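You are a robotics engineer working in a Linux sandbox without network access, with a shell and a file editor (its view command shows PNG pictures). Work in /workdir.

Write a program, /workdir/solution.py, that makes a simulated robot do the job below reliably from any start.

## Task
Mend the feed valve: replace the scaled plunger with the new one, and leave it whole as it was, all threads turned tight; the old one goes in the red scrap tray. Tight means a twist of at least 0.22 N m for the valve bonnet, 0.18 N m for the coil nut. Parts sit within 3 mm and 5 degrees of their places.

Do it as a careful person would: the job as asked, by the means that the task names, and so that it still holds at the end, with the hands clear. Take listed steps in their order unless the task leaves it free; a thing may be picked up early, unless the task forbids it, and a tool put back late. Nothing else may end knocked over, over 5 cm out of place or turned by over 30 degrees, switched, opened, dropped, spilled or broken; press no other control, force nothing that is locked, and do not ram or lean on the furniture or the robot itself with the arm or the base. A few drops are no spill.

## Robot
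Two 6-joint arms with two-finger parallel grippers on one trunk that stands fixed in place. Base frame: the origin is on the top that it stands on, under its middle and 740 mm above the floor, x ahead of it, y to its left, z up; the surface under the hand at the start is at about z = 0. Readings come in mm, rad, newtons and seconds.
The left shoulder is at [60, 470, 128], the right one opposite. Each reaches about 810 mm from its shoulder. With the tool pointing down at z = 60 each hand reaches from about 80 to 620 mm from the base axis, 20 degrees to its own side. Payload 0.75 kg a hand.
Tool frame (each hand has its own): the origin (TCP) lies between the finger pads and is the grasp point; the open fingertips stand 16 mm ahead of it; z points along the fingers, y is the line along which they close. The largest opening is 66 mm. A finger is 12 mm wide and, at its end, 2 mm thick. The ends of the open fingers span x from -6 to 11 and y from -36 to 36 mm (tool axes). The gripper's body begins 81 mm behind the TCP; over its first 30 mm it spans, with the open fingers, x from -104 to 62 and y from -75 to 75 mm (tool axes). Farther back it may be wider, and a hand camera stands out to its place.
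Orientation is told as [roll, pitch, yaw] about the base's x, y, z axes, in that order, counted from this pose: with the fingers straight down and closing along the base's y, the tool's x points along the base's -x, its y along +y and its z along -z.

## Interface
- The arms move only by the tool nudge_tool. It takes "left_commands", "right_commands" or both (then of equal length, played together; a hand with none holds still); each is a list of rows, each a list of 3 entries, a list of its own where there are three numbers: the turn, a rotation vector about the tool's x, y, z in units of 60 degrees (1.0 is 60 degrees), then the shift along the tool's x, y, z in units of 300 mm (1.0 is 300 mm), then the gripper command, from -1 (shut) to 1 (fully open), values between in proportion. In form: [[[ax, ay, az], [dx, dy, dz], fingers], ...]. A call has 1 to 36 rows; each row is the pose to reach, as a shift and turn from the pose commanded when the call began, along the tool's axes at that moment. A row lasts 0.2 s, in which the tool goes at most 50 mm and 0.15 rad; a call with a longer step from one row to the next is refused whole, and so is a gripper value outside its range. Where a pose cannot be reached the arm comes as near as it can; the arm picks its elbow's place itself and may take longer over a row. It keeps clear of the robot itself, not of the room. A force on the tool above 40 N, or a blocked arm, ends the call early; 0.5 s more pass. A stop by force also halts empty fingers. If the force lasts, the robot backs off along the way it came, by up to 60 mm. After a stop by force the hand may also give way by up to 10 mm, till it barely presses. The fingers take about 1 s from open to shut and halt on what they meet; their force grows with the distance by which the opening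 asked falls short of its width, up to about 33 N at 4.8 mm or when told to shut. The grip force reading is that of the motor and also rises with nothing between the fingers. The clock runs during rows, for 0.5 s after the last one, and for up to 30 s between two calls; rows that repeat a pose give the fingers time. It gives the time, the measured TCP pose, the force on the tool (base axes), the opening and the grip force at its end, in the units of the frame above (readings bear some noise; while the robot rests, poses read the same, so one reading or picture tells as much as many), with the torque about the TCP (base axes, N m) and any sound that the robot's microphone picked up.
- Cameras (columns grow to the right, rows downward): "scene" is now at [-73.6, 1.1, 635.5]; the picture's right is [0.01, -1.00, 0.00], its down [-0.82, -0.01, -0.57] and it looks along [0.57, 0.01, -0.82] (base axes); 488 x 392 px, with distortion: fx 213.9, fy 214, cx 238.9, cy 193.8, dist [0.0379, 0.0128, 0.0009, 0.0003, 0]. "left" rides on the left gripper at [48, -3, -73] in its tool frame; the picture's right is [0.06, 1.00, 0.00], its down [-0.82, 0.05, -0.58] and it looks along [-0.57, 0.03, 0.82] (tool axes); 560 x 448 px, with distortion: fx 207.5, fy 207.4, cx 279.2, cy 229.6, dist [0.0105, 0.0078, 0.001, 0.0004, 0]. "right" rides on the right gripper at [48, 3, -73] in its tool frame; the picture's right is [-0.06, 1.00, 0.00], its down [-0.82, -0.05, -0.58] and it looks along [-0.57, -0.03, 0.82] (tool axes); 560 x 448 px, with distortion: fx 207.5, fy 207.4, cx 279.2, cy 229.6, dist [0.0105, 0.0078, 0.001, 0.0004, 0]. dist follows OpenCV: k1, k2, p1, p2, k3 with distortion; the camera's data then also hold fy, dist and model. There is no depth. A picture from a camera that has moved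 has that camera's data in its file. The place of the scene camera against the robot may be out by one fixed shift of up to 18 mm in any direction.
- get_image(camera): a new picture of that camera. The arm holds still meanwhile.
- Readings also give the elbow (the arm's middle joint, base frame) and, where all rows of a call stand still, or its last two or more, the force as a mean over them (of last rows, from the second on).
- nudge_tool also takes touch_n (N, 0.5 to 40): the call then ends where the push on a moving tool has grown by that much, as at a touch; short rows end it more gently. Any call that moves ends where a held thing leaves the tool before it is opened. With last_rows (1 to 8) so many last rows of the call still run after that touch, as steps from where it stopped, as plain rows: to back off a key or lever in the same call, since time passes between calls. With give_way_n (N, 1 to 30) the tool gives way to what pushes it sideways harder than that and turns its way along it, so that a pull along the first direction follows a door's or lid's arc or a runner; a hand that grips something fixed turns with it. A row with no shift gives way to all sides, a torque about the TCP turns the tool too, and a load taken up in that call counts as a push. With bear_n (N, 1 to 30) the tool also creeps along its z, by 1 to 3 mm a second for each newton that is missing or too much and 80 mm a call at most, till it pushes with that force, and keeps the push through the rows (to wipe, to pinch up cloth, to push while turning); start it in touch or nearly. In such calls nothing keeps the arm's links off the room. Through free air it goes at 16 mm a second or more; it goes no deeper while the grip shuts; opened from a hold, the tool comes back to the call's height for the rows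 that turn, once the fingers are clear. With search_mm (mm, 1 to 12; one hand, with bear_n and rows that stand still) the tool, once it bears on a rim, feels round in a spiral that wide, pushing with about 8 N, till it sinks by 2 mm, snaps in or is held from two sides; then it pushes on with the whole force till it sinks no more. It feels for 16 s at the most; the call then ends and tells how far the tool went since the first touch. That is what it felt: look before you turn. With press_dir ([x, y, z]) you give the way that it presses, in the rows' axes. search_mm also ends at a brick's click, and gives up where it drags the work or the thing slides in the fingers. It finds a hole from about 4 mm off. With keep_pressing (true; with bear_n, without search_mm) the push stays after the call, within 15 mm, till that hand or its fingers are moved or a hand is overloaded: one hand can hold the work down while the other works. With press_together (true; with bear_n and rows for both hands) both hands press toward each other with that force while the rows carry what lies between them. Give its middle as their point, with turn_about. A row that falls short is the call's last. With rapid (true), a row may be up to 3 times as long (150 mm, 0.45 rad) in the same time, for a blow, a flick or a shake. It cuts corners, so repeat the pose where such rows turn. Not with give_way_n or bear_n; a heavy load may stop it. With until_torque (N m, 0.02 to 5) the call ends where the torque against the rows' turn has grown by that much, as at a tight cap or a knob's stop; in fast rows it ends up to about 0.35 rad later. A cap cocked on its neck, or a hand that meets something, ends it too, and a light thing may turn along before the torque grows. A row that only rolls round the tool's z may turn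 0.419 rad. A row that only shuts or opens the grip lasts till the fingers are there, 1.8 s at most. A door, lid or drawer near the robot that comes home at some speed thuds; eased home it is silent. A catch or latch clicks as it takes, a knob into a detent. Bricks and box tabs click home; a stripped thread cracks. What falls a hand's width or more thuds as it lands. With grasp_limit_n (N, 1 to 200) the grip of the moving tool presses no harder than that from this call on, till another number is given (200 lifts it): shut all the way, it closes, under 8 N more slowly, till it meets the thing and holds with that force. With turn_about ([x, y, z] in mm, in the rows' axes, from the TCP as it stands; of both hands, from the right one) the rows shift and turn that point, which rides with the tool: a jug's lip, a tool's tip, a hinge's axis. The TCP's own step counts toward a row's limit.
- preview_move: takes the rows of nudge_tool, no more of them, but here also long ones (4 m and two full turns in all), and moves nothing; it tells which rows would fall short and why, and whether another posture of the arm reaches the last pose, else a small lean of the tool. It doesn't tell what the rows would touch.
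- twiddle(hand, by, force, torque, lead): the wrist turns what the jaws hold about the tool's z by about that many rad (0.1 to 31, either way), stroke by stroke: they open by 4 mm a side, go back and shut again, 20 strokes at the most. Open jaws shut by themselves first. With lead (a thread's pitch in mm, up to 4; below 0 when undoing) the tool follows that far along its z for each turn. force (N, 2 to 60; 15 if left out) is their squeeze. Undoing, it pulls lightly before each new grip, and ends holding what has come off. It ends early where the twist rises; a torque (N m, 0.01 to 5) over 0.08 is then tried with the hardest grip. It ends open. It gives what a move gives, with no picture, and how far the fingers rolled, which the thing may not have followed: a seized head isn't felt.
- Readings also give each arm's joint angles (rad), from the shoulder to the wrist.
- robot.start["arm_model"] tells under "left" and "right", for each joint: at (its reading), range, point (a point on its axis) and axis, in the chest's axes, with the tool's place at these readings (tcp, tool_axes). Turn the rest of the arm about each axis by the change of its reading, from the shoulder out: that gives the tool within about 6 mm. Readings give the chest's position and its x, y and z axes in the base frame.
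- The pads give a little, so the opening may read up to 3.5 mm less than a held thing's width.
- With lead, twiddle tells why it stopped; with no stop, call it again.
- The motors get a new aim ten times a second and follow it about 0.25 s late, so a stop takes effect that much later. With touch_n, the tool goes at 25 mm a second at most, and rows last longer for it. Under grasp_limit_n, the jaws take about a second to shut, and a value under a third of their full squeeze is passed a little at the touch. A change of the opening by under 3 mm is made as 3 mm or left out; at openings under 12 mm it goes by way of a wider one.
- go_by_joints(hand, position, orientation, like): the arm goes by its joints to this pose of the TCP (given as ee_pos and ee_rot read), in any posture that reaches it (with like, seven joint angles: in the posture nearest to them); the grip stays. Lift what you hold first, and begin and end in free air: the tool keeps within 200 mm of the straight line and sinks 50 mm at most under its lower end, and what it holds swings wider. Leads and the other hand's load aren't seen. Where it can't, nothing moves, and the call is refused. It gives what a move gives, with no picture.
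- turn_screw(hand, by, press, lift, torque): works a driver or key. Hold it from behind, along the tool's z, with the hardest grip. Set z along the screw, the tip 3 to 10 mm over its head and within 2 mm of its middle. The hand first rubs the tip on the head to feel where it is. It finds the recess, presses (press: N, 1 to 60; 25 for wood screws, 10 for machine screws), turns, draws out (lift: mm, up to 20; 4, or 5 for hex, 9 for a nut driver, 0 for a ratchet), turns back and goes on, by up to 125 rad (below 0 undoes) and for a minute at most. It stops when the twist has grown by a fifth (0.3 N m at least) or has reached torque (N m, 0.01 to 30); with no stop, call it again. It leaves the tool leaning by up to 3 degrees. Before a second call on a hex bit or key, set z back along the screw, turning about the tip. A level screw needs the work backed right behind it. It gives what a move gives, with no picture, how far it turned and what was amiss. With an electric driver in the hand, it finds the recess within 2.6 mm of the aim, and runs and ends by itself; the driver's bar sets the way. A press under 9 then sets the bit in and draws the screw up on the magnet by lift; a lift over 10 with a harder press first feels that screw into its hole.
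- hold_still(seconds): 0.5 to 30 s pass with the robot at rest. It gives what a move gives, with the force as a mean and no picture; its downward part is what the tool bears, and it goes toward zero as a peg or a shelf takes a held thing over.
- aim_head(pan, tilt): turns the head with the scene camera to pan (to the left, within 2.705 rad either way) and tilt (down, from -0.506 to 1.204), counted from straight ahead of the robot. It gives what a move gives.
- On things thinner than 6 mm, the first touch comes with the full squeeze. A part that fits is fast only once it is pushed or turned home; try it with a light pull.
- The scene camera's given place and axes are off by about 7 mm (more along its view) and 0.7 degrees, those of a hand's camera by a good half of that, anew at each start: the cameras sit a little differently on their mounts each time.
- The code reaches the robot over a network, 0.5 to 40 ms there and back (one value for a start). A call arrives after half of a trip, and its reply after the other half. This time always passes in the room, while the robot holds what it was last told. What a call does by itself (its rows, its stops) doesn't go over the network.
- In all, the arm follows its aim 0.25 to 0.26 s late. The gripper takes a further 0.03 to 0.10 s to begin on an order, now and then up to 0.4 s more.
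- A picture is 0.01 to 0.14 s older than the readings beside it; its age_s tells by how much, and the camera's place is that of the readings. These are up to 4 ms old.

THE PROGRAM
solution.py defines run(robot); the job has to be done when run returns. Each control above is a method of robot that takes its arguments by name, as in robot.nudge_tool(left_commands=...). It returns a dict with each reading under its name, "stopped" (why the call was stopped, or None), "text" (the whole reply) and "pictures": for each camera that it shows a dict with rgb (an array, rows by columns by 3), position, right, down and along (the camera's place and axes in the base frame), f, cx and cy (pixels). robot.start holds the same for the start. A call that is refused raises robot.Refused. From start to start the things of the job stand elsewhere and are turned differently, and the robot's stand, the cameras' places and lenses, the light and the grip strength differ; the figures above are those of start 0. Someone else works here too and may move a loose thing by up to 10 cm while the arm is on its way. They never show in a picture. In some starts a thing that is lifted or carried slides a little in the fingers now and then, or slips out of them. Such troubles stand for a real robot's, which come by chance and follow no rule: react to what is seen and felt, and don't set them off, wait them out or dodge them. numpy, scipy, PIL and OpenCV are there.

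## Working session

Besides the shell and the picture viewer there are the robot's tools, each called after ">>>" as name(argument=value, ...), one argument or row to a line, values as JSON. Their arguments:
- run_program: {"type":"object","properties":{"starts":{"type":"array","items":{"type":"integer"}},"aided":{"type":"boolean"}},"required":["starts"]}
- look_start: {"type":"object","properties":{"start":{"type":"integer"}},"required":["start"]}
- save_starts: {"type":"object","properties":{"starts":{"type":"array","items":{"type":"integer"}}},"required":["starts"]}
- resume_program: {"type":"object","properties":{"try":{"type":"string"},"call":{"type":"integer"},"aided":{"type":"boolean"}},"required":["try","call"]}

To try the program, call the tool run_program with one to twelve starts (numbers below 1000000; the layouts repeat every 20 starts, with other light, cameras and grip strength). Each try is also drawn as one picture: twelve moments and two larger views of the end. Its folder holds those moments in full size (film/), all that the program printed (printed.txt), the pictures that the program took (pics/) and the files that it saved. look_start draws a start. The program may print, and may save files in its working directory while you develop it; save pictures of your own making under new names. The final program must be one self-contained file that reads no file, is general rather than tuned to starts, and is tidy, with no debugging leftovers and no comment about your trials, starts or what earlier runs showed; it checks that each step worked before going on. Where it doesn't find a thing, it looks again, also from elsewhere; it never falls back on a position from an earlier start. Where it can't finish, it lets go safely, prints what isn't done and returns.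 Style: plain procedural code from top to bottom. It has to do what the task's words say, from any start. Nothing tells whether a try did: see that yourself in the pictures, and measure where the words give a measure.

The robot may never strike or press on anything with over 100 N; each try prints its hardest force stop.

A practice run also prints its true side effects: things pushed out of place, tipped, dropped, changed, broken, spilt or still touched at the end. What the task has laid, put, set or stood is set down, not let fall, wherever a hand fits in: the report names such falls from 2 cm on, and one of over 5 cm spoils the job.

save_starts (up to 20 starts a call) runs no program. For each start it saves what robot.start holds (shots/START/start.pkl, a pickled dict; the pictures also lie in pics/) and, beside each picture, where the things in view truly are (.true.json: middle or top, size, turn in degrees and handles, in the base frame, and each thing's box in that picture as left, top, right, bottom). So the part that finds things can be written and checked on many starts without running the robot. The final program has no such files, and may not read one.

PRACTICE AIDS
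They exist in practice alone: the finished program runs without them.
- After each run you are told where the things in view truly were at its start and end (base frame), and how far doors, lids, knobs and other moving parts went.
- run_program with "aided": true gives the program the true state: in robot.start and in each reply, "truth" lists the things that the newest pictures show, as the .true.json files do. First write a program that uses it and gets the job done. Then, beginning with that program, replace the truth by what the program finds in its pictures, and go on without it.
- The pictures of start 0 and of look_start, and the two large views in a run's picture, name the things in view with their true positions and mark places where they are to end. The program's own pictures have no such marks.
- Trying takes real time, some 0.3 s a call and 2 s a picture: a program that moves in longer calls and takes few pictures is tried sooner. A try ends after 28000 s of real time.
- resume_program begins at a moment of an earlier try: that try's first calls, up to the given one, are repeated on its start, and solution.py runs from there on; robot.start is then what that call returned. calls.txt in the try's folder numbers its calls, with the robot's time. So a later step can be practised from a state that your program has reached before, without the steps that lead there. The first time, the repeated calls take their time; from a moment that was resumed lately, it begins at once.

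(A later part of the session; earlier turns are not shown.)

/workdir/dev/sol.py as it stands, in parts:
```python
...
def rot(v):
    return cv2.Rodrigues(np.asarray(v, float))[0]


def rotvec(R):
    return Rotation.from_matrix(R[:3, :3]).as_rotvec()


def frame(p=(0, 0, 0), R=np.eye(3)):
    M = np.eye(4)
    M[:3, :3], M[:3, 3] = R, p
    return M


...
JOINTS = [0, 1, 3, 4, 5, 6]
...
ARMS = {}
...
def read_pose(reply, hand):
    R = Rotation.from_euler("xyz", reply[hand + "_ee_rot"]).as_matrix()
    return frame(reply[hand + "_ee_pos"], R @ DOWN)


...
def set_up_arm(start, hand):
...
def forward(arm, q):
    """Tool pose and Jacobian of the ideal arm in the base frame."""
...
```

```bash
cd /workdir; cat > /tmp/t.py <<'EOF'
import sys,pickle,time; sys.path.insert(0,'dev')
from sol import *
np.set_printoptions(linewidth=200,suppress=True,precision=1)
D=pickle.load(open('runs/006_start0/log.pkl','rb')); set_up_arm(D['start'],'right'); arm=ARMS['right']
def ik(G,q):
    for i in range(30):
        M,J=forward(arm,q); q=q+np.linalg.solve(J,np.r_[G[:3,3]-M[:3,3],rotvec(G[:3,:3]@M[:3,:3].T)])
    return q
for H in (1,2,3,4):
    out=[];pq=None
    for i,(n,k,r,c) in enumerate(D['log']):
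        if n=='go_by_joints' and k['hand']=='right': C=forward(arm,c['right'][0] if c['right'][0] is not None else np.array(k['like'])[JOINTS])[0]; meas=read_pose(r,'right')
        if n=='nudge_tool':
            a,d,_=k['right_commands'][-1]; a=np.array(a)*math.pi/3; d=np.array(d)*300; Rm=meas[:3,:3]
            if H==1: C=C@frame(d,rot(a))
            if H==2: C=C@frame(rot(a)@d,rot(a))
            if H==3: C=frame(C[:3,3]+Rm@d,rot(Rm@a)@C[:3,:3])
            if H==4: C=frame(C[:3,3]+Rm@d,C[:3,:3]@rot(a))
            meas=read_pose(r,'right'); q=np.array(r['right_joint angles'])[JOINTS]; qc=ik(C,q)
            J=forward(arm,q)[1]; tau=J.T@np.r_[np.array(r['right_contact_force'])/1000,r['right_ft_torque']]
            if i>10: out.append((qc-q,q-pq,tau))
            pq=q
    e,dq,tau=map(np.array,zip(*out))
    print(H,' | '.join(' '.join('%5.1f±%.1f'%(1000*e[s*dq[:,j]>.001,j].mean(),1000*e[s*dq[:,j]>.001,j].std()) for s in (-1,1)) for j in range(6)))
    if H==1:
        print(' | '.join(' '.join('%5.2f±%.2f'%(tau[s*dq[:,j]>.001,j].mean(),tau[s*dq[:,j]>.001,j].std()) for s in (-1,1)) for j in range(6)))
        for a,b,t in list(zip(e,dq,tau))[:16]: print('   ',' | '.join('%4.0f %5.1f %5.2f'%(1000*b[j],1000*a[j],t[j]) for j in range(6)))
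EOF
python3 /tmp/t.py
```

```text
1  -4.8±1.1   5.2±0.9 | -36.4±3.6 -10.0±3.5 | -14.5±6.3  -4.5±3.6 |  -0.1±2.2   0.2±2.4 |  -0.7±4.2  -0.9±4.9 |  -3.8±2.0   3.0±3.4
 0.13±0.30 -0.14±0.21 | -0.23±0.77  1.00±0.91 |  2.46±1.53 -1.70±1.71 |  0.06±0.13  0.01±0.15 | -1.13±1.87  0.86±1.94 |  0.07±0.03 -0.07±0.05
       4   5.3  0.01 |   -5 -35.3  1.13 |  -14 -16.8 -0.10 |   -3  -6.4  0.09 |   16  -1.2 -0.74 |   12   3.0 -0.02
       2   5.4 -0.15 |    0 -12.3 -1.02 |   10  -4.8 -1.55 |    0   2.6 -0.07 |  -12   3.8 -0.94 |    0  -6.3  0.02
       0   5.4 -0.08 |    4 -14.8  0.68 |  -10 -11.2  1.51 |    5  -0.2 -0.04 |    7  -3.8  1.19 |   -7  -2.6  0.05
       0   5.4 -0.11 |   -2 -35.8 -0.52 |    5  -4.2 -2.83 |   -9  -0.2  0.04 |    0   1.2 -2.65 |    0   6.7 -0.07
      35   4.7 -0.14 |    0  -2.4  1.34 |  -52 -29.4  3.23 |    0   2.9 -0.13 |   44   8.5  2.58 |   37   7.9 -0.11
       0   4.7 -0.29 |   14  -4.1  1.40 |  -23 -24.4  3.23 |    0   6.0 -0.25 |   14   6.7  2.57 |    2   7.1 -0.08
       0   4.7 -0.35 |    0 -37.5  0.47 |   -9  -8.5 -1.44 |    4   5.0 -0.18 |   14  -2.3 -1.80 |    3   4.1 -0.09
       0   4.7 -0.52 |   -5 -34.1 -1.18 |    9  -3.6 -3.56 |    0  -1.1 -0.14 |  -18  -0.0 -3.07 |   -2  -4.4  0.10
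       1   3.7 -0.06 |    5  -5.8 -0.37 |   12 -10.7  0.65 |   -4   1.9  0.02 |    7   2.0  0.87 |    0  -6.2  0.05
       0   3.7 -0.12 |   12 -13.3  1.63 |  -33  -9.5  3.27 |    7   2.1 -0.17 |    4  -6.0  2.51 |   -8  -0.3  0.03
       0   3.7 -0.36 |   -5 -36.7 -0.87 |    5  -0.7 -3.18 |   -1   0.1 -0.01 |   -6  -5.9 -2.88 |    7   6.0 -0.06
       0   3.7 -0.15 |   -4 -35.3 -0.12 |   11  -1.8 -1.31 |    0  -1.7 -0.03 |   -1  -4.9 -1.40 |    0  -1.5 -0.08
       0   3.7 -0.09 |    0 -11.9  0.84 |    3 -13.6  1.93 |   -4   0.4 -0.09 |    0   3.0  1.54 |   -2  -0.6  0.05
       0   3.7 -0.29 |    7 -17.5  1.23 |  -17  -0.6  3.04 |    2   2.3 -0.25 |   15 -10.9  2.52 |    0   6.8 -0.07
     -43  -4.5  0.03 |   49 -12.5 -1.25 |    3  -4.2 -1.53 |    2   0.3  0.14 |  -66  -0.3 -0.85 |  -37  -6.1  0.08
       0  -6.3  0.66 |    0  -7.4 -1.17 |    0  -7.8 -0.47 |    0  -0.9  0.32 |   -2   2.2  0.24 |   -1 -10.6  0.07
2 -172.9±6.9 4184.6±22602.8 | 1724.3±10233.2 -7456.7±18990.8 | -1453.8±69215.5 -4007.4±25690.9 | -1643.8±6971.3 -4279.8±14103.0 | 7126.4±23618.1 -1777.8±15087.3 | 3432.0±10388.8 -51060.9±141901.6
3  -1.3±1.2   8.8±1.0 | -46.3±6.3 -22.4±5.4 |  22.1±11.4  29.2±7.0 |  -6.2±2.3  -5.9±2.6 | -21.7±6.5 -22.3±6.3 |  -2.5±2.2   4.6±3.5
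4  -3.5±1.2   6.6±0.9 | -50.9±6.3 -27.0±5.5 |  30.4±11.6  37.2±7.2 |  -0.4±2.2  -0.1±2.4 | -29.3±6.7 -30.0±6.3 |  -4.2±2.1   2.7±3.4
```

```bash
cd /workdir && ls -la . src dev runs && cat mk.sh && cat src/10_math.py src/20_shapes.py
```

```text
.:
total 72
drwxr-xr-x  9 agent agent  4096 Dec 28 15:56 .
drwxr-xr-x 22 root  root   4096 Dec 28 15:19 ..
drwxr-xr-x  2 agent agent  4096 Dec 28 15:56 __pycache__
drwxr-xr-x  2 agent agent  4096 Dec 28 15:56 dev
-rwxr-xr-x  1 agent agent   189 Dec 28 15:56 mk.sh
drwxr-xr-x  2 agent agent  4096 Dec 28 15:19 pics
drwxr-xr-x  9 agent agent  4096 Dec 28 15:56 runs
drwxr-xr-x 22 agent agent  4096 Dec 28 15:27 shots
-rw-r--r--  1 agent agent 32124 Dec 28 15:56 solution.py
drwxr-xr-x  2 agent agent  4096 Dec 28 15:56 src
drwxr-xr-x  3 agent agent  4096 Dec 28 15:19 start0

dev:
total 133412
drwxr-xr-x 2 agent agent      4096 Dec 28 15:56 .
drwxr-xr-x 9 agent agent      4096 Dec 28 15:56 ..
-rw-r--r-- 1 agent agent 136486504 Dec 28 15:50 D.pkl
-rw-r--r-- 1 agent agent       728 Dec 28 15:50 G.pkl
-rw-r--r-- 1 agent agent      2068 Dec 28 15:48 ba.py
-rw-r--r-- 1 agent agent      1014 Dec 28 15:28 base0.py
-rw-r--r-- 1 agent agent      2373 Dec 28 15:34 base1.py
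-rw-r--r-- 1 agent agent      1658 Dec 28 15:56 exp1.py
-rw-r--r-- 1 agent agent      2669 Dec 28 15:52 geo0.py
-rw-r--r-- 1 agent agent      2055 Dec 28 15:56 hook.py
-rw-r--r-- 1 agent agent      1117 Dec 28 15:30 mont.py
-rw-r--r-- 1 agent agent     28411 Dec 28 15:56 sol.py
-rw-r--r-- 1 agent agent       772 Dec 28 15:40 t_all.py
-rw-r--r-- 1 agent agent      2499 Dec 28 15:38 t_ba.py
-rw-r--r-- 1 agent agent       825 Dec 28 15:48 t_ba2.py
-rw-r--r-- 1 agent agent       886 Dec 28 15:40 t_fit.py
-rw-r--r-- 1 agent agent      1402 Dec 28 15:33 t_fk.py
-rw-r--r-- 1 agent agent       883 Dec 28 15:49 t_hold.py
-rw-r--r-- 1 agent agent      1365 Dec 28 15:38 t_hyst.py
-rw-r--r-- 1 agent agent      1312 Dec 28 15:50 t_kin.py
-rw-r--r-- 1 agent agent      2349 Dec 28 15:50 t_kin2.py
-rw-r--r-- 1 agent agent      1113 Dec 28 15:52 t_tip.py
-rw-r--r-- 1 agent agent      9309 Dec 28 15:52 vis0.py
-rw-r--r-- 1 agent agent       755 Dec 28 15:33 zoom.py

runs:
total 36
drwxr-xr-x 9 agent agent 4096 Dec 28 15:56 .
drwxr-xr-x 9 agent agent 4096 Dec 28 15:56 ..
drwxr-xr-x 3 agent agent 4096 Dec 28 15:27 002_start1
drwxr-xr-x 4 agent agent 4096 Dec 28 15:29 003_start0
drwxr-xr-x 4 agent agent 4096 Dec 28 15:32 004_start0
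drwxr-xr-x 4 agent agent 4096 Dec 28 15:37 005_start0
drwxr-xr-x 4 agent agent 4096 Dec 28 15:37 005_start4
drwxr-xr-x 4 agent agent 4096 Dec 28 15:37 005_start7
drwxr-xr-x 4 agent agent 4096 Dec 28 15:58 006_start0

src:
total 48
drwxr-xr-x 2 agent agent 4096 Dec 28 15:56 .
drwxr-xr-x 9 agent agent 4096 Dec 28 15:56 ..
-rw-r--r-- 1 agent agent 1089 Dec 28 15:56 10_math.py
-rw-r--r-- 1 agent agent 4983 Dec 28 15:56 20_shapes.py
-rw-r--r-- 1 agent agent 6348 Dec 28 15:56 30_vision.py
-rw-r--r-- 1 agent agent 3858 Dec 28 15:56 40_arm.py
-rw-r--r-- 1 agent agent 8328 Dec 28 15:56 50_look.py
-rw-r--r-- 1 agent agent 3805 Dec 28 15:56 60_move.py
#!/bin/bash
cd /workdir; if [ -n "$1" ]; then cat src/*.py dev/hook.py "$@" > solution.py; else cat src/*.py > solution.py; fi; python3 -m py_compile solution.py; cat src/*.py > dev/sol.py
import math

import cv2
import numpy as np
from scipy.spatial.transform import Rotation

inv = np.linalg.inv
norm = np.linalg.norm


# ---------------------------------------------------------------- frames

def rot(v):
    return cv2.Rodrigues(np.asarray(v, float))[0]


def rotvec(R):
    return Rotation.from_matrix(R[:3, :3]).as_rotvec()


def frame(p=(0, 0, 0), R=np.eye(3)):
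    M = np.eye(4)
    M[:3, :3], M[:3, 3] = R, p
    return M


def twist(d):
    return frame(d[:3], rot(d[3:]))


def untwist(M):
    return np.r_[M[:3, 3], rotvec(M)]


def apply(M, P):
    return np.asarray(P, float) @ M[:3, :3].T + M[:3, 3]


def upright(x, y, z, yaw=0.0):
    return frame((x, y, z), rot((0, 0, yaw)))


def raised(M, dz):
    return frame((0, 0, dz)) @ M


def yaw_of(M):
    return math.atan2(-M[0, 1], M[1, 1])


def wrap(a):
    return (a + math.pi) % (2 * math.pi) - math.pi


DOWN = np.diag([-1.0, 1.0, -1.0])


def pointing(yaw=0.0, lean=0.0):
    """Tool axes for fingers that point down, leaning forward by `lean`."""
    return rot((0, 0, yaw)) @ rot((0, -lean, 0)) @ DOWN


# ---------------------------------------------------------------- shapes
# A shape is a list of convex solids. Each solid keeps its faces (to hide what
# lies behind it) and points along its edges (to be matched with a picture).
# Edge letters: t = top rim, b = bottom rim, v = sides.

def prism(foot, z0, z1, top=None, at=np.eye(4), edges="tbv", creases="", fillet=0.0,
          side_fillet=None, step=2.0, counts=None, name=""):
    n = len(foot)
    lo = np.c_[foot, np.full(n, z0)]
    hi = np.c_[foot if top is None else top, np.full(n, z1)]
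    side = np.cross(np.roll(lo, -1, 0) - lo, hi - lo)
    side /= norm(side, axis=1)[:, None]
    normals = np.vstack([side, (0, 0, -1), (0, 0, 1)])
    offsets = np.r_[(side * lo).sum(1), -z0, z1]
    side_fillet = fillet if side_fillet is None else side_fillet
    rows, made = [], []
    for i in range(n):
        j = (i + 1) % n
        for kind, a, b, other, radius in (("t", hi[i], hi[j], normals[-1], fillet),
                                          ("b", lo[i], lo[j], normals[-2], fillet),
                                          ("v", lo[i], hi[i], side[i - 1], side_fillet)):
            if kind not in edges:
                continue
            length = norm(b - a)
            count = counts[len(made)] if counts else max(1, round(length / step))
            made.append(count)
            span = 1 - min(0.5, 2 * (max(fillet, side_fillet) + 0.8) / length) if n < 9 else 1
            core = (a + b) / 2 - (side[i] + other) / (1 + side[i] @ other) * radius
            for u in ((np.arange(count) + 0.5) / count - 0.5) * span:
                rows.append(np.r_[core + u * (b - a), (b - a) / length, side[i], other,
                                  radius, kind in creases, "tbv".index(kind)])
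    E = np.array(rows).reshape(-1, 15)
    E[:, :3] = apply(at, E[:, :3])
    for c in (3, 6, 9):
        E[:, c:c + 3] = E[:, c:c + 3] @ at[:3, :3].T
    normals = normals @ at[:3, :3].T
    return dict(nrm=normals, off=offsets + normals @ at[:3, 3], E=E, cnt=made, name=name)


def oblong(x0, x1, y0, y1):
    (x0, x1), (y0, y1) = sorted((x0, x1)), sorted((y0, y1))
    return np.array([(x0, y0), (x1, y0), (x1, y1), (x0, y1)], float)


def polygon(radius, sides, phase=0.0):
    a = np.arange(sides) * 2 * math.pi / sides + phase
    return np.c_[np.cos(a), np.sin(a)] * radius


def box(x0, x1, y0, y1, z0, z1, **options):
    return prism(oblong(x0, x1, y0, y1), z0, z1, **options)


def rod(radius, z0, z1, sides=32, top_radius=None, phase=0.0, **options):
    top = None if top_radius is None else polygon(top_radius, sides, phase)
    return prism(polygon(radius, sides, phase), min(z0, z1), max(z0, z1), top=top,
                 side_fillet=0.0, **options)


def board_shape():
    solids = [box(-170, 170, -420, 420, 0, 12, edges="t", step=10, fillet=2.2, name="board")]
    for a in (-1, 1):
        for b in (-1, 1):
            solids += [box(a * 7.7, a * 50, b * 50.5, b * 64.8, 12, 20.5, edges="t", step=4, name="cleat"),
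                       box(a * 35.7, a * 50, b * 23, b * 50.5, 12, 20.5, edges="t", step=4, name="cleat2"),
                       rod(3.5, 19.5, 22.5, 12, at=frame((a * 42.8, b * 57.7, 0)), edges="t", creases="t", name="screw")]
    return solids


def body_shape():
    ports = frame((0, 0, 37.4), rot((-math.pi / 2, 0, 0)))
    solids = [box(-34.9, 34.9, -49.8, 49.8, 12, 15.4, edges="t", step=4, name="plate"),
              box(-20, 20, -23.8, 23.8, 15.4, 53.6, step=3, fillet=5.3, name="block"),
              box(-20.1, -19, -15.3, 15.3, 28.7, 42, creases="tbv", step=3, name="flow")]
    for b in (-1, 1):
        solids += [rod(15.7, b * 36.4, b * 53.9, 6, phase=math.pi / 6, at=ports, creases="v", name="hex"),
                   rod(9.1, b * 53.9, b * 61.8, 24, at=ports, name="cap"),
                   rod(12.2, b * 23.8, b * 36.4, 24, at=ports, edges="v", name="neck")]
    return solids


def finger_shape(opening, whole=False):
    """The two fingertips in the tool frame, or the whole fingers with a margin."""
    z, k, m = (-62, 2.6, 1.2) if whole else (-14, 1.0, 0.0)
    solids = []
    for b in (-1, 1):
        y = opening / 2
        tip = oblong(-1 - m, 8.6 + m, b * (y - m / 2), b * (y + 2.5 + m))
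        root = oblong(-1 - 5.1 * k - m, 8.6 + 6.7 * k + m, b * (y - m / 2), b * (y + 2.5 + 10.6 * k + 3 * m))
        solids.append(prism(root, z, 16 + m, top=tip, edges="" if whole else "tv", step=1.5, name="tip"))
    return solids


# Each part's frame is that of the board when the part is in its place.
SHAPES = {
    "board": board_shape(),
    "body": body_shape(),
    "bonnet": [rod(21.5, 57, 76, edges="v", name="ring")],
    "coil": [box(-22.1, 22.1, -21.9, 21.9, 78.6, 121.8, fillet=0.5, side_fillet=4.6, name="coil"),
             box(-22.2, -21, -15.4, 15.4, 88.2, 111.5, creases="tbv", step=3, name="label")],
    "washer": [rod(18.2, 121.8, 129.4, fillet=0.5, name="washer")],
    "nut": [rod(14.2, 133.4, 143.5, fillet=0.5, name="nut")],
}
```

```bash
cd /workdir && cat src/30_vision.py src/40_arm.py
```

```text
# ---------------------------------------------------------------- pictures

def prepare(picture):
    """Add brightness and two colour differences, in which edges are sought."""
    cam = dict(picture)
    x = 20 * np.sqrt(cv2.GaussianBlur(cam["rgb"].astype(np.float32), (0, 0), 0.6) + 8)
    cam["tones"] = np.dstack([x.mean(2), 1.6 * (x[..., 0] - x[..., 1]), 1.3 * (x[..., 1] - x[..., 2])])
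    cam["size"] = np.array(cam["rgb"].shape[1::-1])
    return cam


def given_pose(cam):
    axes = np.array([cam["right"], cam["down"], cam["along"]]).T
    return frame(cam["position"], Rotation.from_matrix(axes).as_matrix())


def project(cam, P):
    z = np.maximum(P[..., 2], 1.0)
    x, y = P[..., 0] / z, P[..., 1] / z
    r2 = np.minimum(x * x + y * y, 4)
    k1, k2, p1, p2, k3 = cam["dist"]
    g = 1 + r2 * (k1 + r2 * (k2 + r2 * k3))
    return np.stack([(x * g + 2 * p1 * x * y + p2 * (r2 + 2 * x * x)) * cam["f"] + cam["cx"],
                     (y * g + p1 * (r2 + 2 * y * y) + 2 * p2 * x * y) * cam["fy"] + cam["cy"]], -1)


def entry(solid, eye, rays):
    """How far along each ray from the eye it enters the solid (inf: it misses)."""
    slope = rays @ solid["nrm"].T
    slope[np.abs(slope) < 1e-9] = 1e-9
    t = (solid["off"] - 0.05 - solid["nrm"] @ eye) / slope
    first = np.where(slope < 0, t, -np.inf).max(1)
    last = np.where(slope > 0, t, np.inf).min(1)
    return np.where((first < last) & (last > 0), first, np.inf)


def outline(cam, shape, M, others=()):
    """Edge points of a shape at pose M (camera frame) that nothing hides.

    Columns: point, direction along the edge, outward direction, solid."""
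    eye = inv(M)[:3, 3]
    found = []
    for i, solid in enumerate(shape):
        E = solid["E"]
        a = ((eye - E[:, :3]) * E[:, 6:9]).sum(1)
        b = ((eye - E[:, :3]) * E[:, 9:12]).sum(1)
        rim = a * b < 0
        k = np.nonzero(rim | ((a > 0) & (b > 0) & (E[:, 13] > 0)))[0]
        out = E[k, 6:9] * np.where(rim, abs(b), 1)[k, None] + E[k, 9:12] * np.where(rim, abs(a), 1)[k, None]
        out /= norm(out, axis=1)[:, None]
        found.append(np.c_[E[k, :3] + out * E[k, 12:13], E[k, 3:6], out, np.full(len(k), i), k, rim[k], E[k, 14]])
    O = np.vstack(found)
    P = apply(M, O[:, :3])
    uv = project(cam, P)
    inside = (P[:, 2] > 15) & ((uv > 5) & (uv < cam["size"] - 6)).all(1)
    O, P = O[inside], P[inside]
    seen = np.ones(len(O), bool)
    limit = 1 - 0.4 / norm(P, axis=1)
    for solids, pose in [(shape, M), *others]:
        back = inv(pose)
        rays = P @ back[:3, :3].T
        for i, solid in enumerate(solids):
            hidden = entry(solid, back[:3, 3], rays) < limit
            seen &= ~(hidden & (O[:, 9] != i)) if pose is M else ~hidden
    return O[seen]


def across(cam, M, O):
    """Pixels of edge points, and unit vectors across their edges (outward)."""
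    P = apply(M, O[:, :3])
    uv = project(cam, P)
    t = project(cam, P + 0.3 * O[:, 3:6] @ M[:3, :3].T) - uv
    n = t[:, ::-1] * (-1, 1) / (norm(t, axis=1)[:, None] + 1e-9)
    out = project(cam, P + 0.3 * O[:, 6:9] @ M[:3, :3].T) - uv
    return uv, n * np.where((out * n).sum(1) < 0, -1, 1)[:, None]


def match_edges(cam, M, O, reach):
    """For each edge point the picture's edge within about `reach` pixels, and its weight."""
    uv, n = across(cam, M, O)
    half = math.ceil(2.5 * reach) + 1.5
    s = np.arange(-half, half + 0.1, 0.5)
    profile = 0
    for k in (-1, 0, 1):
        g = (uv[:, None] + s[None, :, None] * n[:, None] + k * (n[:, ::-1] * (1, -1))[:, None]).astype(np.float32)
        profile += cv2.remap(cam["tones"], g[..., 0], g[..., 1], cv2.INTER_CUBIC,
                             borderMode=cv2.BORDER_REPLICATE) / 3
    m, s = norm(profile[:, 2:] - profile[:, :-2], axis=2), s[1:-1]
    peak = (m[:, 1:-1] >= m[:, :-2]) & (m[:, 1:-1] > m[:, 2:])
    merit = np.sqrt(m[:, 1:-1]) * peak * np.exp(-0.5 * (s[1:-1] / (1.3 * reach)) ** 2)
    i, k = np.arange(len(O)), merit.argmax(1) + 1
    a, b, c = m[i, k - 1], m[i, k], m[i, k + 1]
    weight = np.clip((b - 3) / 9, 0, 1) * peak.any(1)
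    shift = np.where(weight > 0, s[k] + 0.25 * (a - c) / np.minimum(a - 2 * b + c, -1e-6), 0)
    return uv + shift[:, None] * n, n, weight


def edge_maps(cam):
    """Edge strength of the picture for eight directions."""
    if "maps" not in cam:
        tones = cv2.GaussianBlur(cam["tones"], (0, 0), 0.8)
        gx, gy = cv2.Sobel(tones, -1, 1, 0) / 8, cv2.Sobel(tones, -1, 0, 1) / 8
        total = np.sqrt((gx * gx + gy * gy).sum(2)) + 1e-3
        maps = []
        for a in np.arange(8) * math.pi / 8:
            m = np.minimum(total / 10, 1) * (norm(gx * math.cos(a) + gy * math.sin(a), axis=2) / total) ** 6
            m = cv2.GaussianBlur(cv2.dilate(m, np.ones((3, 3))), (0, 0), 1.2)
            maps.append(m - 0.7 * cv2.blur(m, (21, 21)))
        cam["maps"] = np.array(maps)
    return cam["maps"]


def likeliest(cam, M, O, poses, count, apart=4.0):
    """Of many poses near M, the few distinct ones whose edges best lie on the picture's."""
    O = O[::max(1, len(O) // 160)]
    maps = edge_maps(cam)
    n = across(cam, M, O)[1]
    way = np.round(np.arctan2(n[:, 1], n[:, 0]) / (math.pi / 8)).astype(int) % 8
    scores, marks = [], []
    for k in range(0, len(poses), 400):
        some = poses[k:k + 400]
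        uv = project(cam, O[:, :3] @ some[:, :3, :3].transpose(0, 2, 1) + some[:, None, :3, 3])
        u = np.clip(np.round(uv).astype(int), 0, cam["size"] - 1)
        scores.append((maps[way, u[..., 1], u[..., 0]] * (abs(u - uv) < 1).all(2)).mean(1))
        marks.append(uv[:, ::max(1, len(O) // 8)])
    scores, marks = np.concatenate(scores), np.concatenate(marks)
    best = []
    for _ in range(count):
        i = scores.argmax()
        best.append(poses[i])
        scores[norm(marks - marks[i], axis=2).mean(1) < apart] = -9
    return best


def grid(x=(0,), y=(0,), z=(0,), rx=(0,), ry=(0,), rz=(0,)):
    """All small moves with these shifts (mm) and turns (degrees)."""
    g = np.array(np.meshgrid(x, y, z, rx, ry, rz), float).reshape(6, -1).T
    moves = np.tile(np.eye(4), (len(g), 1, 1))
    moves[:, :3, 3] = g[:, :3]
    moves[:, :3, :3] = Rotation.from_rotvec(np.radians(g[:, 3:])).as_matrix()
    return moves


def spread(half, step):
    return np.arange(-round(half / step), round(half / step) + 1) * step


# ---------------------------------------------------------------- arm model
# The joint readings are off by some degrees, so each arm carries a vector of
# errors that every picture of its camera refines.

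JOINTS = [0, 1, 3, 4, 5, 6]
BASE, OFFSET, SAG, PLAY, MOUNT = slice(0, 6), slice(6, 12), slice(12, 18), slice(18, 24), slice(24, 30)
DEGREE = math.pi / 180
PLAY_SIGMA = np.array([0.1, 0.1, 0.15, 0.2, 0.2, 0.3]) * DEGREE
ERROR_SIGMA = np.r_[15, 15, 1, 0.002, 0.002, 0.02,
                    np.array([2, 1, 1.5, 3.5, 2, 3.5]) * DEGREE,
                    np.array([0.01, 0.7, 1.5, 1.5, 1.5, 0.01]) * DEGREE,
                    PLAY_SIGMA, 3, 3, 3, np.full(3, 0.3 * DEGREE)]
# How far a joint's command runs ahead of it (rad), moving down and up in angle.
LEAD = np.array([[-0.006, -0.029, -0.023, -0.006, -0.003, -0.009],
                 [0.006, -0.006, -0.001, 0.005, 0.006, 0.009]])

ARMS = {}
THINGS = {}
NOW = {}


def read_pose(reply, hand):
    R = Rotation.from_euler("xyz", reply[hand + "_ee_rot"]).as_matrix()
    return frame(reply[hand + "_ee_pos"], R @ DOWN)


def note(reply):
    NOW["reply"] = reply
    for hand, arm in ARMS.items():
        arm["q"] = np.array(reply[hand + "_joint angles"])[JOINTS]
        arm["width"] = reply[hand + "_grip_width"]
    return reply


def set_up_arm(start, hand):
    model, chest = start["arm_model"][hand], np.array(start["chest position"])
    axes = np.array(model["axis"])[JOINTS]
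    ARMS[hand] = dict(
        hand=hand, zero=np.array(model["at"])[JOINTS], axes=axes / norm(axes, axis=1)[:, None],
        points=np.array(model["point"])[JOINTS] + chest, limits=np.array(model["range"])[JOINTS],
        tool=frame(model["tcp"] + chest, Rotation.from_matrix(np.array(model["tool_axes"]).T).as_matrix()),
        mount=inv(read_pose(start, hand)) @ given_pose(start["pictures"][hand]),
        errors=np.zeros(30), cover=np.diag(ERROR_SIGMA ** 2), lead=LEAD.copy(), grip=1.0, holds=None,
        looked_from=np.zeros(6))


def forward(arm, q):
    """Tool pose and Jacobian of the ideal arm in the base frame."""
    M, axes, points = np.eye(4), [], []
    for axis, point, angle in zip(arm["axes"], arm["points"], q - arm["zero"]):
        axes.append(M[:3, :3] @ axis)
        points.append(apply(M, point))
        R = rot(axis * angle)
        M = M @ frame(point - R @ point, R)
    M = M @ arm["tool"]
    return M, np.vstack([np.cross(axes, M[:3, 3] - np.array(points)).T, np.array(axes).T])


def gravity_load(arm, q):
    M, J = forward(arm, q)
    return (J[3:].T @ np.cross(M[:3, 2], (0, 0, 100)) - J[2]) / 500


def tool_pose(arm, q=None, errors=None):
    """Where the tool truly is, in the board's frame, at these joint readings."""
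    q = arm["q"] if q is None else q
    e = arm["errors"] if errors is None else errors
    true_q = q + e[OFFSET] + e[PLAY] + e[SAG] * gravity_load(arm, q)
    return twist(e[BASE]) @ NOW["base"] @ forward(arm, true_q)[0]


def mount_pose(arm, errors=None):
    return arm["mount"] @ twist((arm["errors"] if errors is None else errors)[MOUNT])


def camera_pose(arm, errors=None):
    return tool_pose(arm, None, errors) @ mount_pose(arm, errors)


def joints_for(arm, goal, q):
    """Joint readings at which the tool is truly at the goal, or None."""
    low, high = arm["limits"].T + np.outer((1, -1), (0.03, 0.03, 0.12, 0.03, 0.03, 0.03))
    for _ in range(40):
        M = tool_pose(arm, q)
        miss = np.r_[goal[:3, 3] - M[:3, 3], 200 * rotvec(goal[:3, :3] @ M[:3, :3].T)]
        if abs(miss).max() < 0.02:
            return q
        J = forward(arm, q + arm["errors"][OFFSET])[1]
        J = np.vstack([NOW["base"][:3, :3] @ J[:3], 200 * NOW["base"][:3, :3] @ J[3:]])
        step = np.linalg.solve(J.T @ J + 4 * np.eye(6), J.T @ miss)
        q = np.clip(q + step * min(1, 0.4 / abs(step).max()), low, high)
    return None
```

```bash
cd /workdir && cat src/50_look.py src/60_move.py dev/hook.py dev/exp1.py
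```

```text
# ---------------------------------------------------------------- looking
# THINGS holds each thing's pose: in the board's frame or, while a hand holds
# it, in that hand's tool frame. One fit moves the arm's errors and the things'
# poses together until the shapes' edges lie on the picture's.

FIXED = (1e-3,) * 3 + (1e-5,) * 3
IN_NEST = (0.25, 0.25, 1e-3, 1e-5, 1e-5, 0.004)
ON_VALVE = (0.3, 0.3, 0.3, 0.002, 0.002, 0.02)
STANDING = (3, 3, 0.05, 1e-4, 1e-4, 0.1)
IN_HAND = (2, 2, 2, 0.04, 0.04, 0.05)


def add_thing(name, pose, freedom, shape=None):
    THINGS[name] = dict(shape=SHAPES[shape or name], pose=pose, freedom=freedom, hand=None)


def place_of(name):
    thing = THINGS[name]
    return tool_pose(ARMS[thing["hand"]]) @ thing["pose"] if thing["hand"] else thing["pose"]


def view_of(arm, errors, poses):
    """Shapes and their poses in the arm's camera."""
    to_camera, from_tool = inv(camera_pose(arm, errors)), inv(mount_pose(arm, errors))
    view = {name: (THINGS[name]["shape"], (from_tool if THINGS[name]["hand"] else to_camera) @ pose)
            for name, pose in poses.items()}
    view["fingers"] = (NOW["fingers"], from_tool)
    view["tips"] = (NOW["tips"], from_tool)
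    return view


def poses_for(arm):
    return {name: thing["pose"] for name, thing in THINGS.items() if thing["hand"] in (None, arm["hand"])}


def outline_in(cam, view, name):
    others = [view[other] for other in view if other not in (name, "tips")] if name != "tips" else []
    return outline(cam, *view[name], others)


def fit(arm, cam, names, reaches, errors=None, poses=None):
    """Fit the named things and the arm's errors to one picture, from an optional first guess."""
    errors = arm["errors"] if errors is None else errors
    poses = {**poses_for(arm), **(poses or {})}
    anchors = dict(poses)
    loose = [name for name in names if name in THINGS]
    prior = np.zeros((30 + 6 * len(loose),) * 2)
    prior[:30, :30] = inv(arm["cover"])
    prior[30:, 30:] = np.diag(np.array([THINGS[name]["freedom"] for name in loose], float).ravel() ** -2)
    steps = np.diag(ERROR_SIGMA / 100)
    here, mounted = inv(camera_pose(arm, errors)), inv(mount_pose(arm, errors))
    by_arm = np.array([untwist(here @ camera_pose(arm, errors + s)) / s.sum() for s in steps]).T
    by_mount = np.array([untwist(mounted @ mount_pose(arm, errors + s)) / s.sum() for s in steps]).T
    for turn, reach in enumerate(reaches):
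        view = view_of(arm, errors, poses)
        if turn % 2 == 0:
            outlines = {name: outline_in(cam, view, name) for name in names}
            outlines = {name: O for name, O in outlines.items() if len(O) > 5}
        matches = {name: match_edges(cam, view[name][1], O, reach) for name, O in outlines.items()}
        for _ in range(3):
            view = view_of(arm, errors, poses)
            moved = np.concatenate([errors - arm["errors"]] + [untwist(inv(anchors[n]) @ poses[n]) for n in loose])
            H, slope, quality, misses = prior.copy(), prior @ moved, dict.fromkeys(names, 0.0), {}
            for name, (target, n, weight) in matches.items():
                X, M = outlines[name][:, :3], view[name][1]
                P = apply(M, X)
                miss = ((project(cam, P) - target) * n).sum(1)
                g = np.c_[n, -(n * P[:, :2]).sum(1) / P[:, 2]] * cam["f"] / P[:, 2:]
                J = np.zeros((len(X), len(H)))
                rides = name == "tips" or THINGS[name]["hand"]
                J[:, :30] = -np.c_[g, np.cross(P, g)] @ (by_mount if rides else by_arm)
                if name in loose:
                    k = 30 + 6 * loose.index(name)
                    J[:, k:k + 6] = np.c_[g @ M[:3, :3], np.cross(X, g @ M[:3, :3])]
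                w = weight / (1 + (miss / (0.45 * reach)) ** 2) ** 2
                H += (J.T * w) @ J
                slope += (J.T * w) @ miss
                quality[name] = float((weight * (abs(miss) < 0.8)).mean())
                misses[name] = miss
            step = -np.linalg.solve(H, slope)
            errors = errors + step[:30]
            for k, name in enumerate(loose):
                poses[name] = poses[name] @ twist(step[30 + 6 * k:36 + 6 * k])
    return dict(errors=errors, poses=poses, cover=inv(H)[:30, :30], quality=quality,
                count={name: len(outlines.get(name, ())) for name in names},
                outlines=outlines, matches=matches, misses=misses)


def accept(arm, result, names=None):
    arm["errors"], arm["cover"] = result["errors"], result["cover"]
    for name in result["quality"] if names is None else names:
        if name in THINGS:
            THINGS[name]["pose"] = result["poses"][name]


def snap(robot, arm):
    """Take a picture. The joints' play is no longer known where they have moved."""
    cam = prepare(robot.get_image(camera=arm["hand"])["pictures"][arm["hand"]])
    keep = np.ones(30)
    keep[PLAY] = 0.9 * np.exp(-abs(arm["q"] - arm["looked_from"]) / 0.15)
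    arm["errors"] = arm["errors"] * keep
    arm["cover"] = arm["cover"] * np.outer(keep, keep) + np.diag((1 - keep ** 2) * ERROR_SIGMA ** 2)
    arm["looked_from"] = arm["q"]
    NOW["fingers"], NOW["tips"] = finger_shape(arm["width"], whole=True), finger_shape(arm["width"])
    return cam


def errors_for(arm, camera):
    """The likeliest errors of the arm that put its camera at this pose."""
    errors = arm["errors"]
    for _ in range(3):
        here = inv(camera_pose(arm, errors))
        J = np.array([untwist(here @ camera_pose(arm, errors + s)) / s.sum() for s in np.diag(ERROR_SIGMA / 100)]).T
        gain = arm["cover"] @ J.T @ inv(J @ arm["cover"] @ J.T + np.diag([25] * 3 + [1e-7] * 3))
        errors = errors + gain @ untwist(here @ camera)
    return errors


def landmarks():
    return [name for name, thing in THINGS.items() if thing["freedom"] in (FIXED, IN_NEST, ON_VALVE)]


def overall(result):
    counts = result["count"]
    return sum(result["quality"][n] * counts[n] for n in counts) / max(30, sum(counts.values()))


def take_bearings(arm, cam, wide=False):
    """Find the camera's true pose from the board and the valve. Tells whether that worked."""
    names = landmarks()
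    result = fit(arm, cam, names, (3, 2, 1.5, 1))
    if wide or overall(result) < 0.6:
        view = view_of(arm, arm["errors"], poses_for(arm))
        M, edges = view["board"][1], []
        for name in names:
            O, P = outline_in(cam, view, name), THINGS[name]["pose"]
            edges.append(np.c_[apply(P, O[:, :3]), O[:, 3:6] @ P[:3, :3].T, O[:, 6:9] @ P[:3, :3].T])
        if len(np.vstack(edges)) < 20:
            return False
        half = 13 if wide else 4
        turns = grid(rx=spread(half, 0.8), ry=spread(half, 0.8), rz=spread(0.7 * half, 2))
        for guess in likeliest(cam, M, np.vstack(edges), turns @ M, 5 if wide else 2):
            other = fit(arm, cam, names, (5, 4, 3, 2, 1.5, 1), errors_for(arm, inv(guess)))
            result = max(result, other, key=overall)
    report(arm, cam, result)
    if overall(result) < 0.5:
        return False
    accept(arm, result)
    return True


def find_fingertips(arm, cam):
    """Find how the camera sits on the hand."""
    shape, M = view_of(arm, arm["errors"], {})["tips"]
    results = []
    for guess in likeliest(cam, M, outline(cam, shape, M), M @ grid(*[spread(9, 1)] * 3), 3):
        errors = arm["errors"].copy()
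        errors[MOUNT] = untwist(inv(arm["mount"]) @ inv(guess))
        results.append(fit(arm, cam, ["tips"], (3, 2, 1.5, 1), errors))
    result = max(results, key=overall)
    report(arm, cam, result)
    if overall(result) < 0.75:
        return False
    accept(arm, result)
    return True


def find_board(picture):
    """The board's pose in the base frame from a picture of the scene camera, and how well it fits."""
    cam = prepare(picture)
    to_camera = inv(given_pose(cam))
    shape = [solid for name in ("board", "body", "coil", "washer", "nut") for solid in SHAPES[name]]
    best = None
    M = to_camera @ frame((350, 0, 0))
    O = outline(cam, shape, M)
    rim = O[:, 9] == 0
    O = np.vstack([O[rim][::2], O[~rim][::max(1, (~rim).sum() // 60)]])
    guesses = M @ grid(spread(120, 6), spread(240, 6), rz=spread(12, 3))
    return inv(to_camera) @ likeliest(cam, M, O, guesses, 1)[0]


def report(arm, cam, result):
    pass


# ---------------------------------------------------------------- moving
# The joints are soft and stick, so each is commanded ahead of its goal, by a
# lead that depends on its direction and is measured anew as the arm moves.

class Failed(Exception):
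    pass


def command(robot, arm, targets, **options):
    """Send the arm through these commanded joint angles, one per row."""
    for k in range(0, len(targets), 36):
        here = inv(arm["sent"])
        rows = []
        for q in targets[k:k + 36]:
            arm["sent"], arm["aim"] = forward(arm, q)[0], q
            step = untwist(here @ arm["sent"])
            rows.append([(step[3:] / (math.pi / 3)).tolist(), (step[:3] / 300).tolist(), arm["grip"]])
        reply = note(robot.nudge_tool(**{arm["hand"] + "_commands": rows}, **options))
        if reply["stopped"]:
            return False
    return True


def take_command(robot, arm, pose=None):
    """Give the arm an absolute command (in free air), so that its aim is known."""
    q = arm["q"] + arm["lead"].mean(0) if pose is None else joints_for(arm, pose, arm["q"])
    M = forward(arm, q)[0]
    angles = Rotation.from_matrix(M[:3, :3] @ DOWN).as_euler("xyz")
    note(robot.go_by_joints(hand=arm["hand"], position=M[:3, 3].tolist(), orientation=angles.tolist(),
                            like=np.insert(q, 2, 0.0).tolist()))
    arm["sent"], arm["aim"] = M, q


def follow(robot, arm, path, free=True, **options):
    """Lead the joints along a path of readings. In free air the leads are measured afterwards."""
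    before, aim, targets = arm["q"], arm["aim"], []
    turned_at, way = before.copy(), np.zeros(6, int)
    far = before.copy()
    for q in path:
        rising = np.where(abs(q - far) > 0.0008, np.sign(q - far), 0).astype(int)
        turned_at = np.where((rising != 0) & (rising != way), far, turned_at)
        way = np.where(rising != 0, rising, way)
        far = np.where((q - far) * way > 0, q, far)
        aim = np.where(way == 0, aim, far + arm["lead"][(way + 1) // 2, np.arange(6)])
        targets.append(aim)
    if not command(robot, arm, targets, **options):
        return False
    if free:
        for j in np.nonzero(way)[0]:
            change = aim[j] - arm["q"][j] - arm["lead"][(way[j] + 1) // 2, j]
            if abs(far[j] - turned_at[j]) > 0.05:
                arm["lead"][:, j] += change
            elif abs(far[j] - turned_at[j]) > 0.0008:
                arm["lead"][(way[j] + 1) // 2, j] += change
    return True


def straight_path(arm, goal, pace):
    """Joint readings along a straight line to the goal, easing in and out."""
    start = tool_pose(arm)
    shift, turn = goal[:3, 3] - start[:3, 3], rotvec(goal[:3, :3] @ start[:3, :3].T)
    span = max(norm(shift) / pace, norm(turn) / 0.11)
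    sizes = np.array([0.4] + [1.0] * math.ceil(span - 1.2) + [0.5, 0.2, 0.1]) if span > 0.15 else np.array([0.8, 0.2])
    path, q = [], arm["q"]
    for u in np.cumsum(sizes) / sizes.sum():
        q = joints_for(arm, frame(start[:3, 3] + u * shift, rot(u * turn) @ start[:3, :3]), q)
        if q is None:
            raise Failed("a pose is out of reach")
        path.append(q)
    return path


def glide(robot, arm, goal, pace=34.0, free=True, **options):
    return follow(robot, arm, straight_path(arm, goal, pace), free, **options)


def settle(robot, arm, goal, within=0.7, tries=5):
    """Glide to the goal and correct until the readings put the tool there."""
    for _ in range(tries):
        miss = untwist(inv(tool_pose(arm)) @ goal)
        if norm(miss[:3]) < within and norm(miss[3:]) < 0.012:
            break
        glide(robot, arm, goal)


def set_grip(robot, arm, opening, **options):
    arm["grip"] = float(np.clip(opening / 33 - 1, -1, 1))
    command(robot, arm, [arm["aim"]] * 2, **options)




# ================= dev hook
import pickle as _pk, copy as _cp, traceback as _tb, time as _tm
np.set_printoptions(linewidth=200, suppress=True, precision=2)
_LOG = []; _N = [0]; _FITS = []; _IM = [0]
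class _Rec:
    def __init__(s, r): s.r = r; s.start = r.start; s.Refused = r.Refused
    def __getattr__(s, n):
        def f(**k):
            r = getattr(s.r, n)(**k); _N[0] += 1
            if n == 'get_image': _IM[0] = _N[0]
            _LOG.append((n, k, {a: b for a, b in r.items() if a != 'pictures'}, {h: (a.get('aim'), a['lead'].copy()) for h, a in ARMS.items()}))
            if r.get('stopped'): print('  [%d] STOPPED %s' % (_N[0], r['stopped']))
            for l in r['text'].split('\n'):
                if 'sound' in l or 'heard' in l or 'microph' in l: print('  [%d] %s' % (_N[0], l))
            return r
        return f
def say(*a): print('[%d]' % _N[0], *a)
def report(arm, cam, result):
    view = view_of(arm, result['errors'], result['poses'])
    _FITS.append(dict(n=_IM[0], hand=arm['hand'], cam={k: v for k, v in cam.items() if k not in ('tones', 'maps')},
        view={k: v[1] for k, v in view.items()}, width=arm['width'], quality=result['quality'], count=result['count'], q=arm['q'].copy(),
        arm={k: _cp.deepcopy(v) for k, v in arm.items()}, base=NOW['base'], things={k: {a: b for a, b in v.items() if a != 'shape'} for k, v in THINGS.items()},
        errors=result['errors'], poses=result['poses'],
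        dots={k: np.c_[project(cam, apply(view[k][1], O[:, :3])), result['misses'][k], result['matches'][k][2]].astype(np.float32) for k, O in result['outlines'].items()}))
def truth(name):
    r = [l[2] for l in _LOG if 'truth' in l[2]]
    for x in r[::-1]:
        for t in x['truth']:
            if t['name'] == name and 'centre' in t: return t['centre'], t.get('yaw'), t.get('tilt')
def dev(main):
    def run(robot):
        try: main(_Rec(robot))
        except Exception: print(_tb.format_exc()[-900:])
        _pk.dump(dict(log=_LOG, fits=_FITS, start=robot.start), open('log.pkl', 'wb'))
    return run
def begin(robot):
    for h in ('left','right'): set_up_arm(robot.start,h)
    note(robot.start)
    B=find_board(robot.start['pictures']['scene']); NOW['base']=inv(B); say('board',B[:3,3],yaw_of(B))
    add_thing('board',np.eye(4),FIXED); add_thing('body',np.eye(4),IN_NEST)
    for n in ('bonnet','coil','washer','nut'): add_thing(n,np.eye(4),ON_VALVE)
    for h,s in (('left',1),('right',-1)):
        take_command(robot,ARMS[h],NOW['base']@frame((250,300*s,250),pointing()))
def calib(robot,arm):
    s=1 if arm['hand']=='left' else -1
    for k,(p,yaw,lean) in enumerate([((-40,s*130,200),0,-.15),((-60,s*20,200),0,0.1),((-40,s*90,180),-s*1.0,.3),((-10,0,185),0,0)]):
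        glide(robot,arm,frame(p,pointing(yaw,lean))); cam=snap(robot,arm)
        if k==0: say('tips',find_fingertips(arm,cam))
        c0=camera_pose(arm); ok=take_bearings(arm,cam,wide=k==0); e=arm['errors']
        say(ok,{n:round(v,2) for n,v in _FITS[-1]['quality'].items()},'surprise',untwist(inv(c0)@camera_pose(arm))*[1,1,1,57,57,57],'base',e[:2],'off',e[OFFSET]*57.3,'mount',e[MOUNT][:3])
def main(robot):
    begin(robot); arm=ARMS['right']; calib(robot,arm)
    rng=np.random.default_rng(0)
    for k in range(10):
        goal=frame(np.array([-15,-15,175])+rng.uniform(-1,1,3)*(15 if k%2 else 2),pointing()) if k%2 or k==0 else frame(goal[:3,3]+rng.uniform(-2,2,3),pointing())
        t=[]
        for i in range(5):
            glide(robot,arm,goal); t.append((tool_pose(arm)[:3,3]-goal[:3,3]).round(1).tolist())
        take_bearings(arm,snap(robot,arm))
        say(t,'seen',tool_pose(arm)[:3,3]-goal[:3,3],(arm['lead']*1000).round().astype(int).tolist())
run=dev(main)
```

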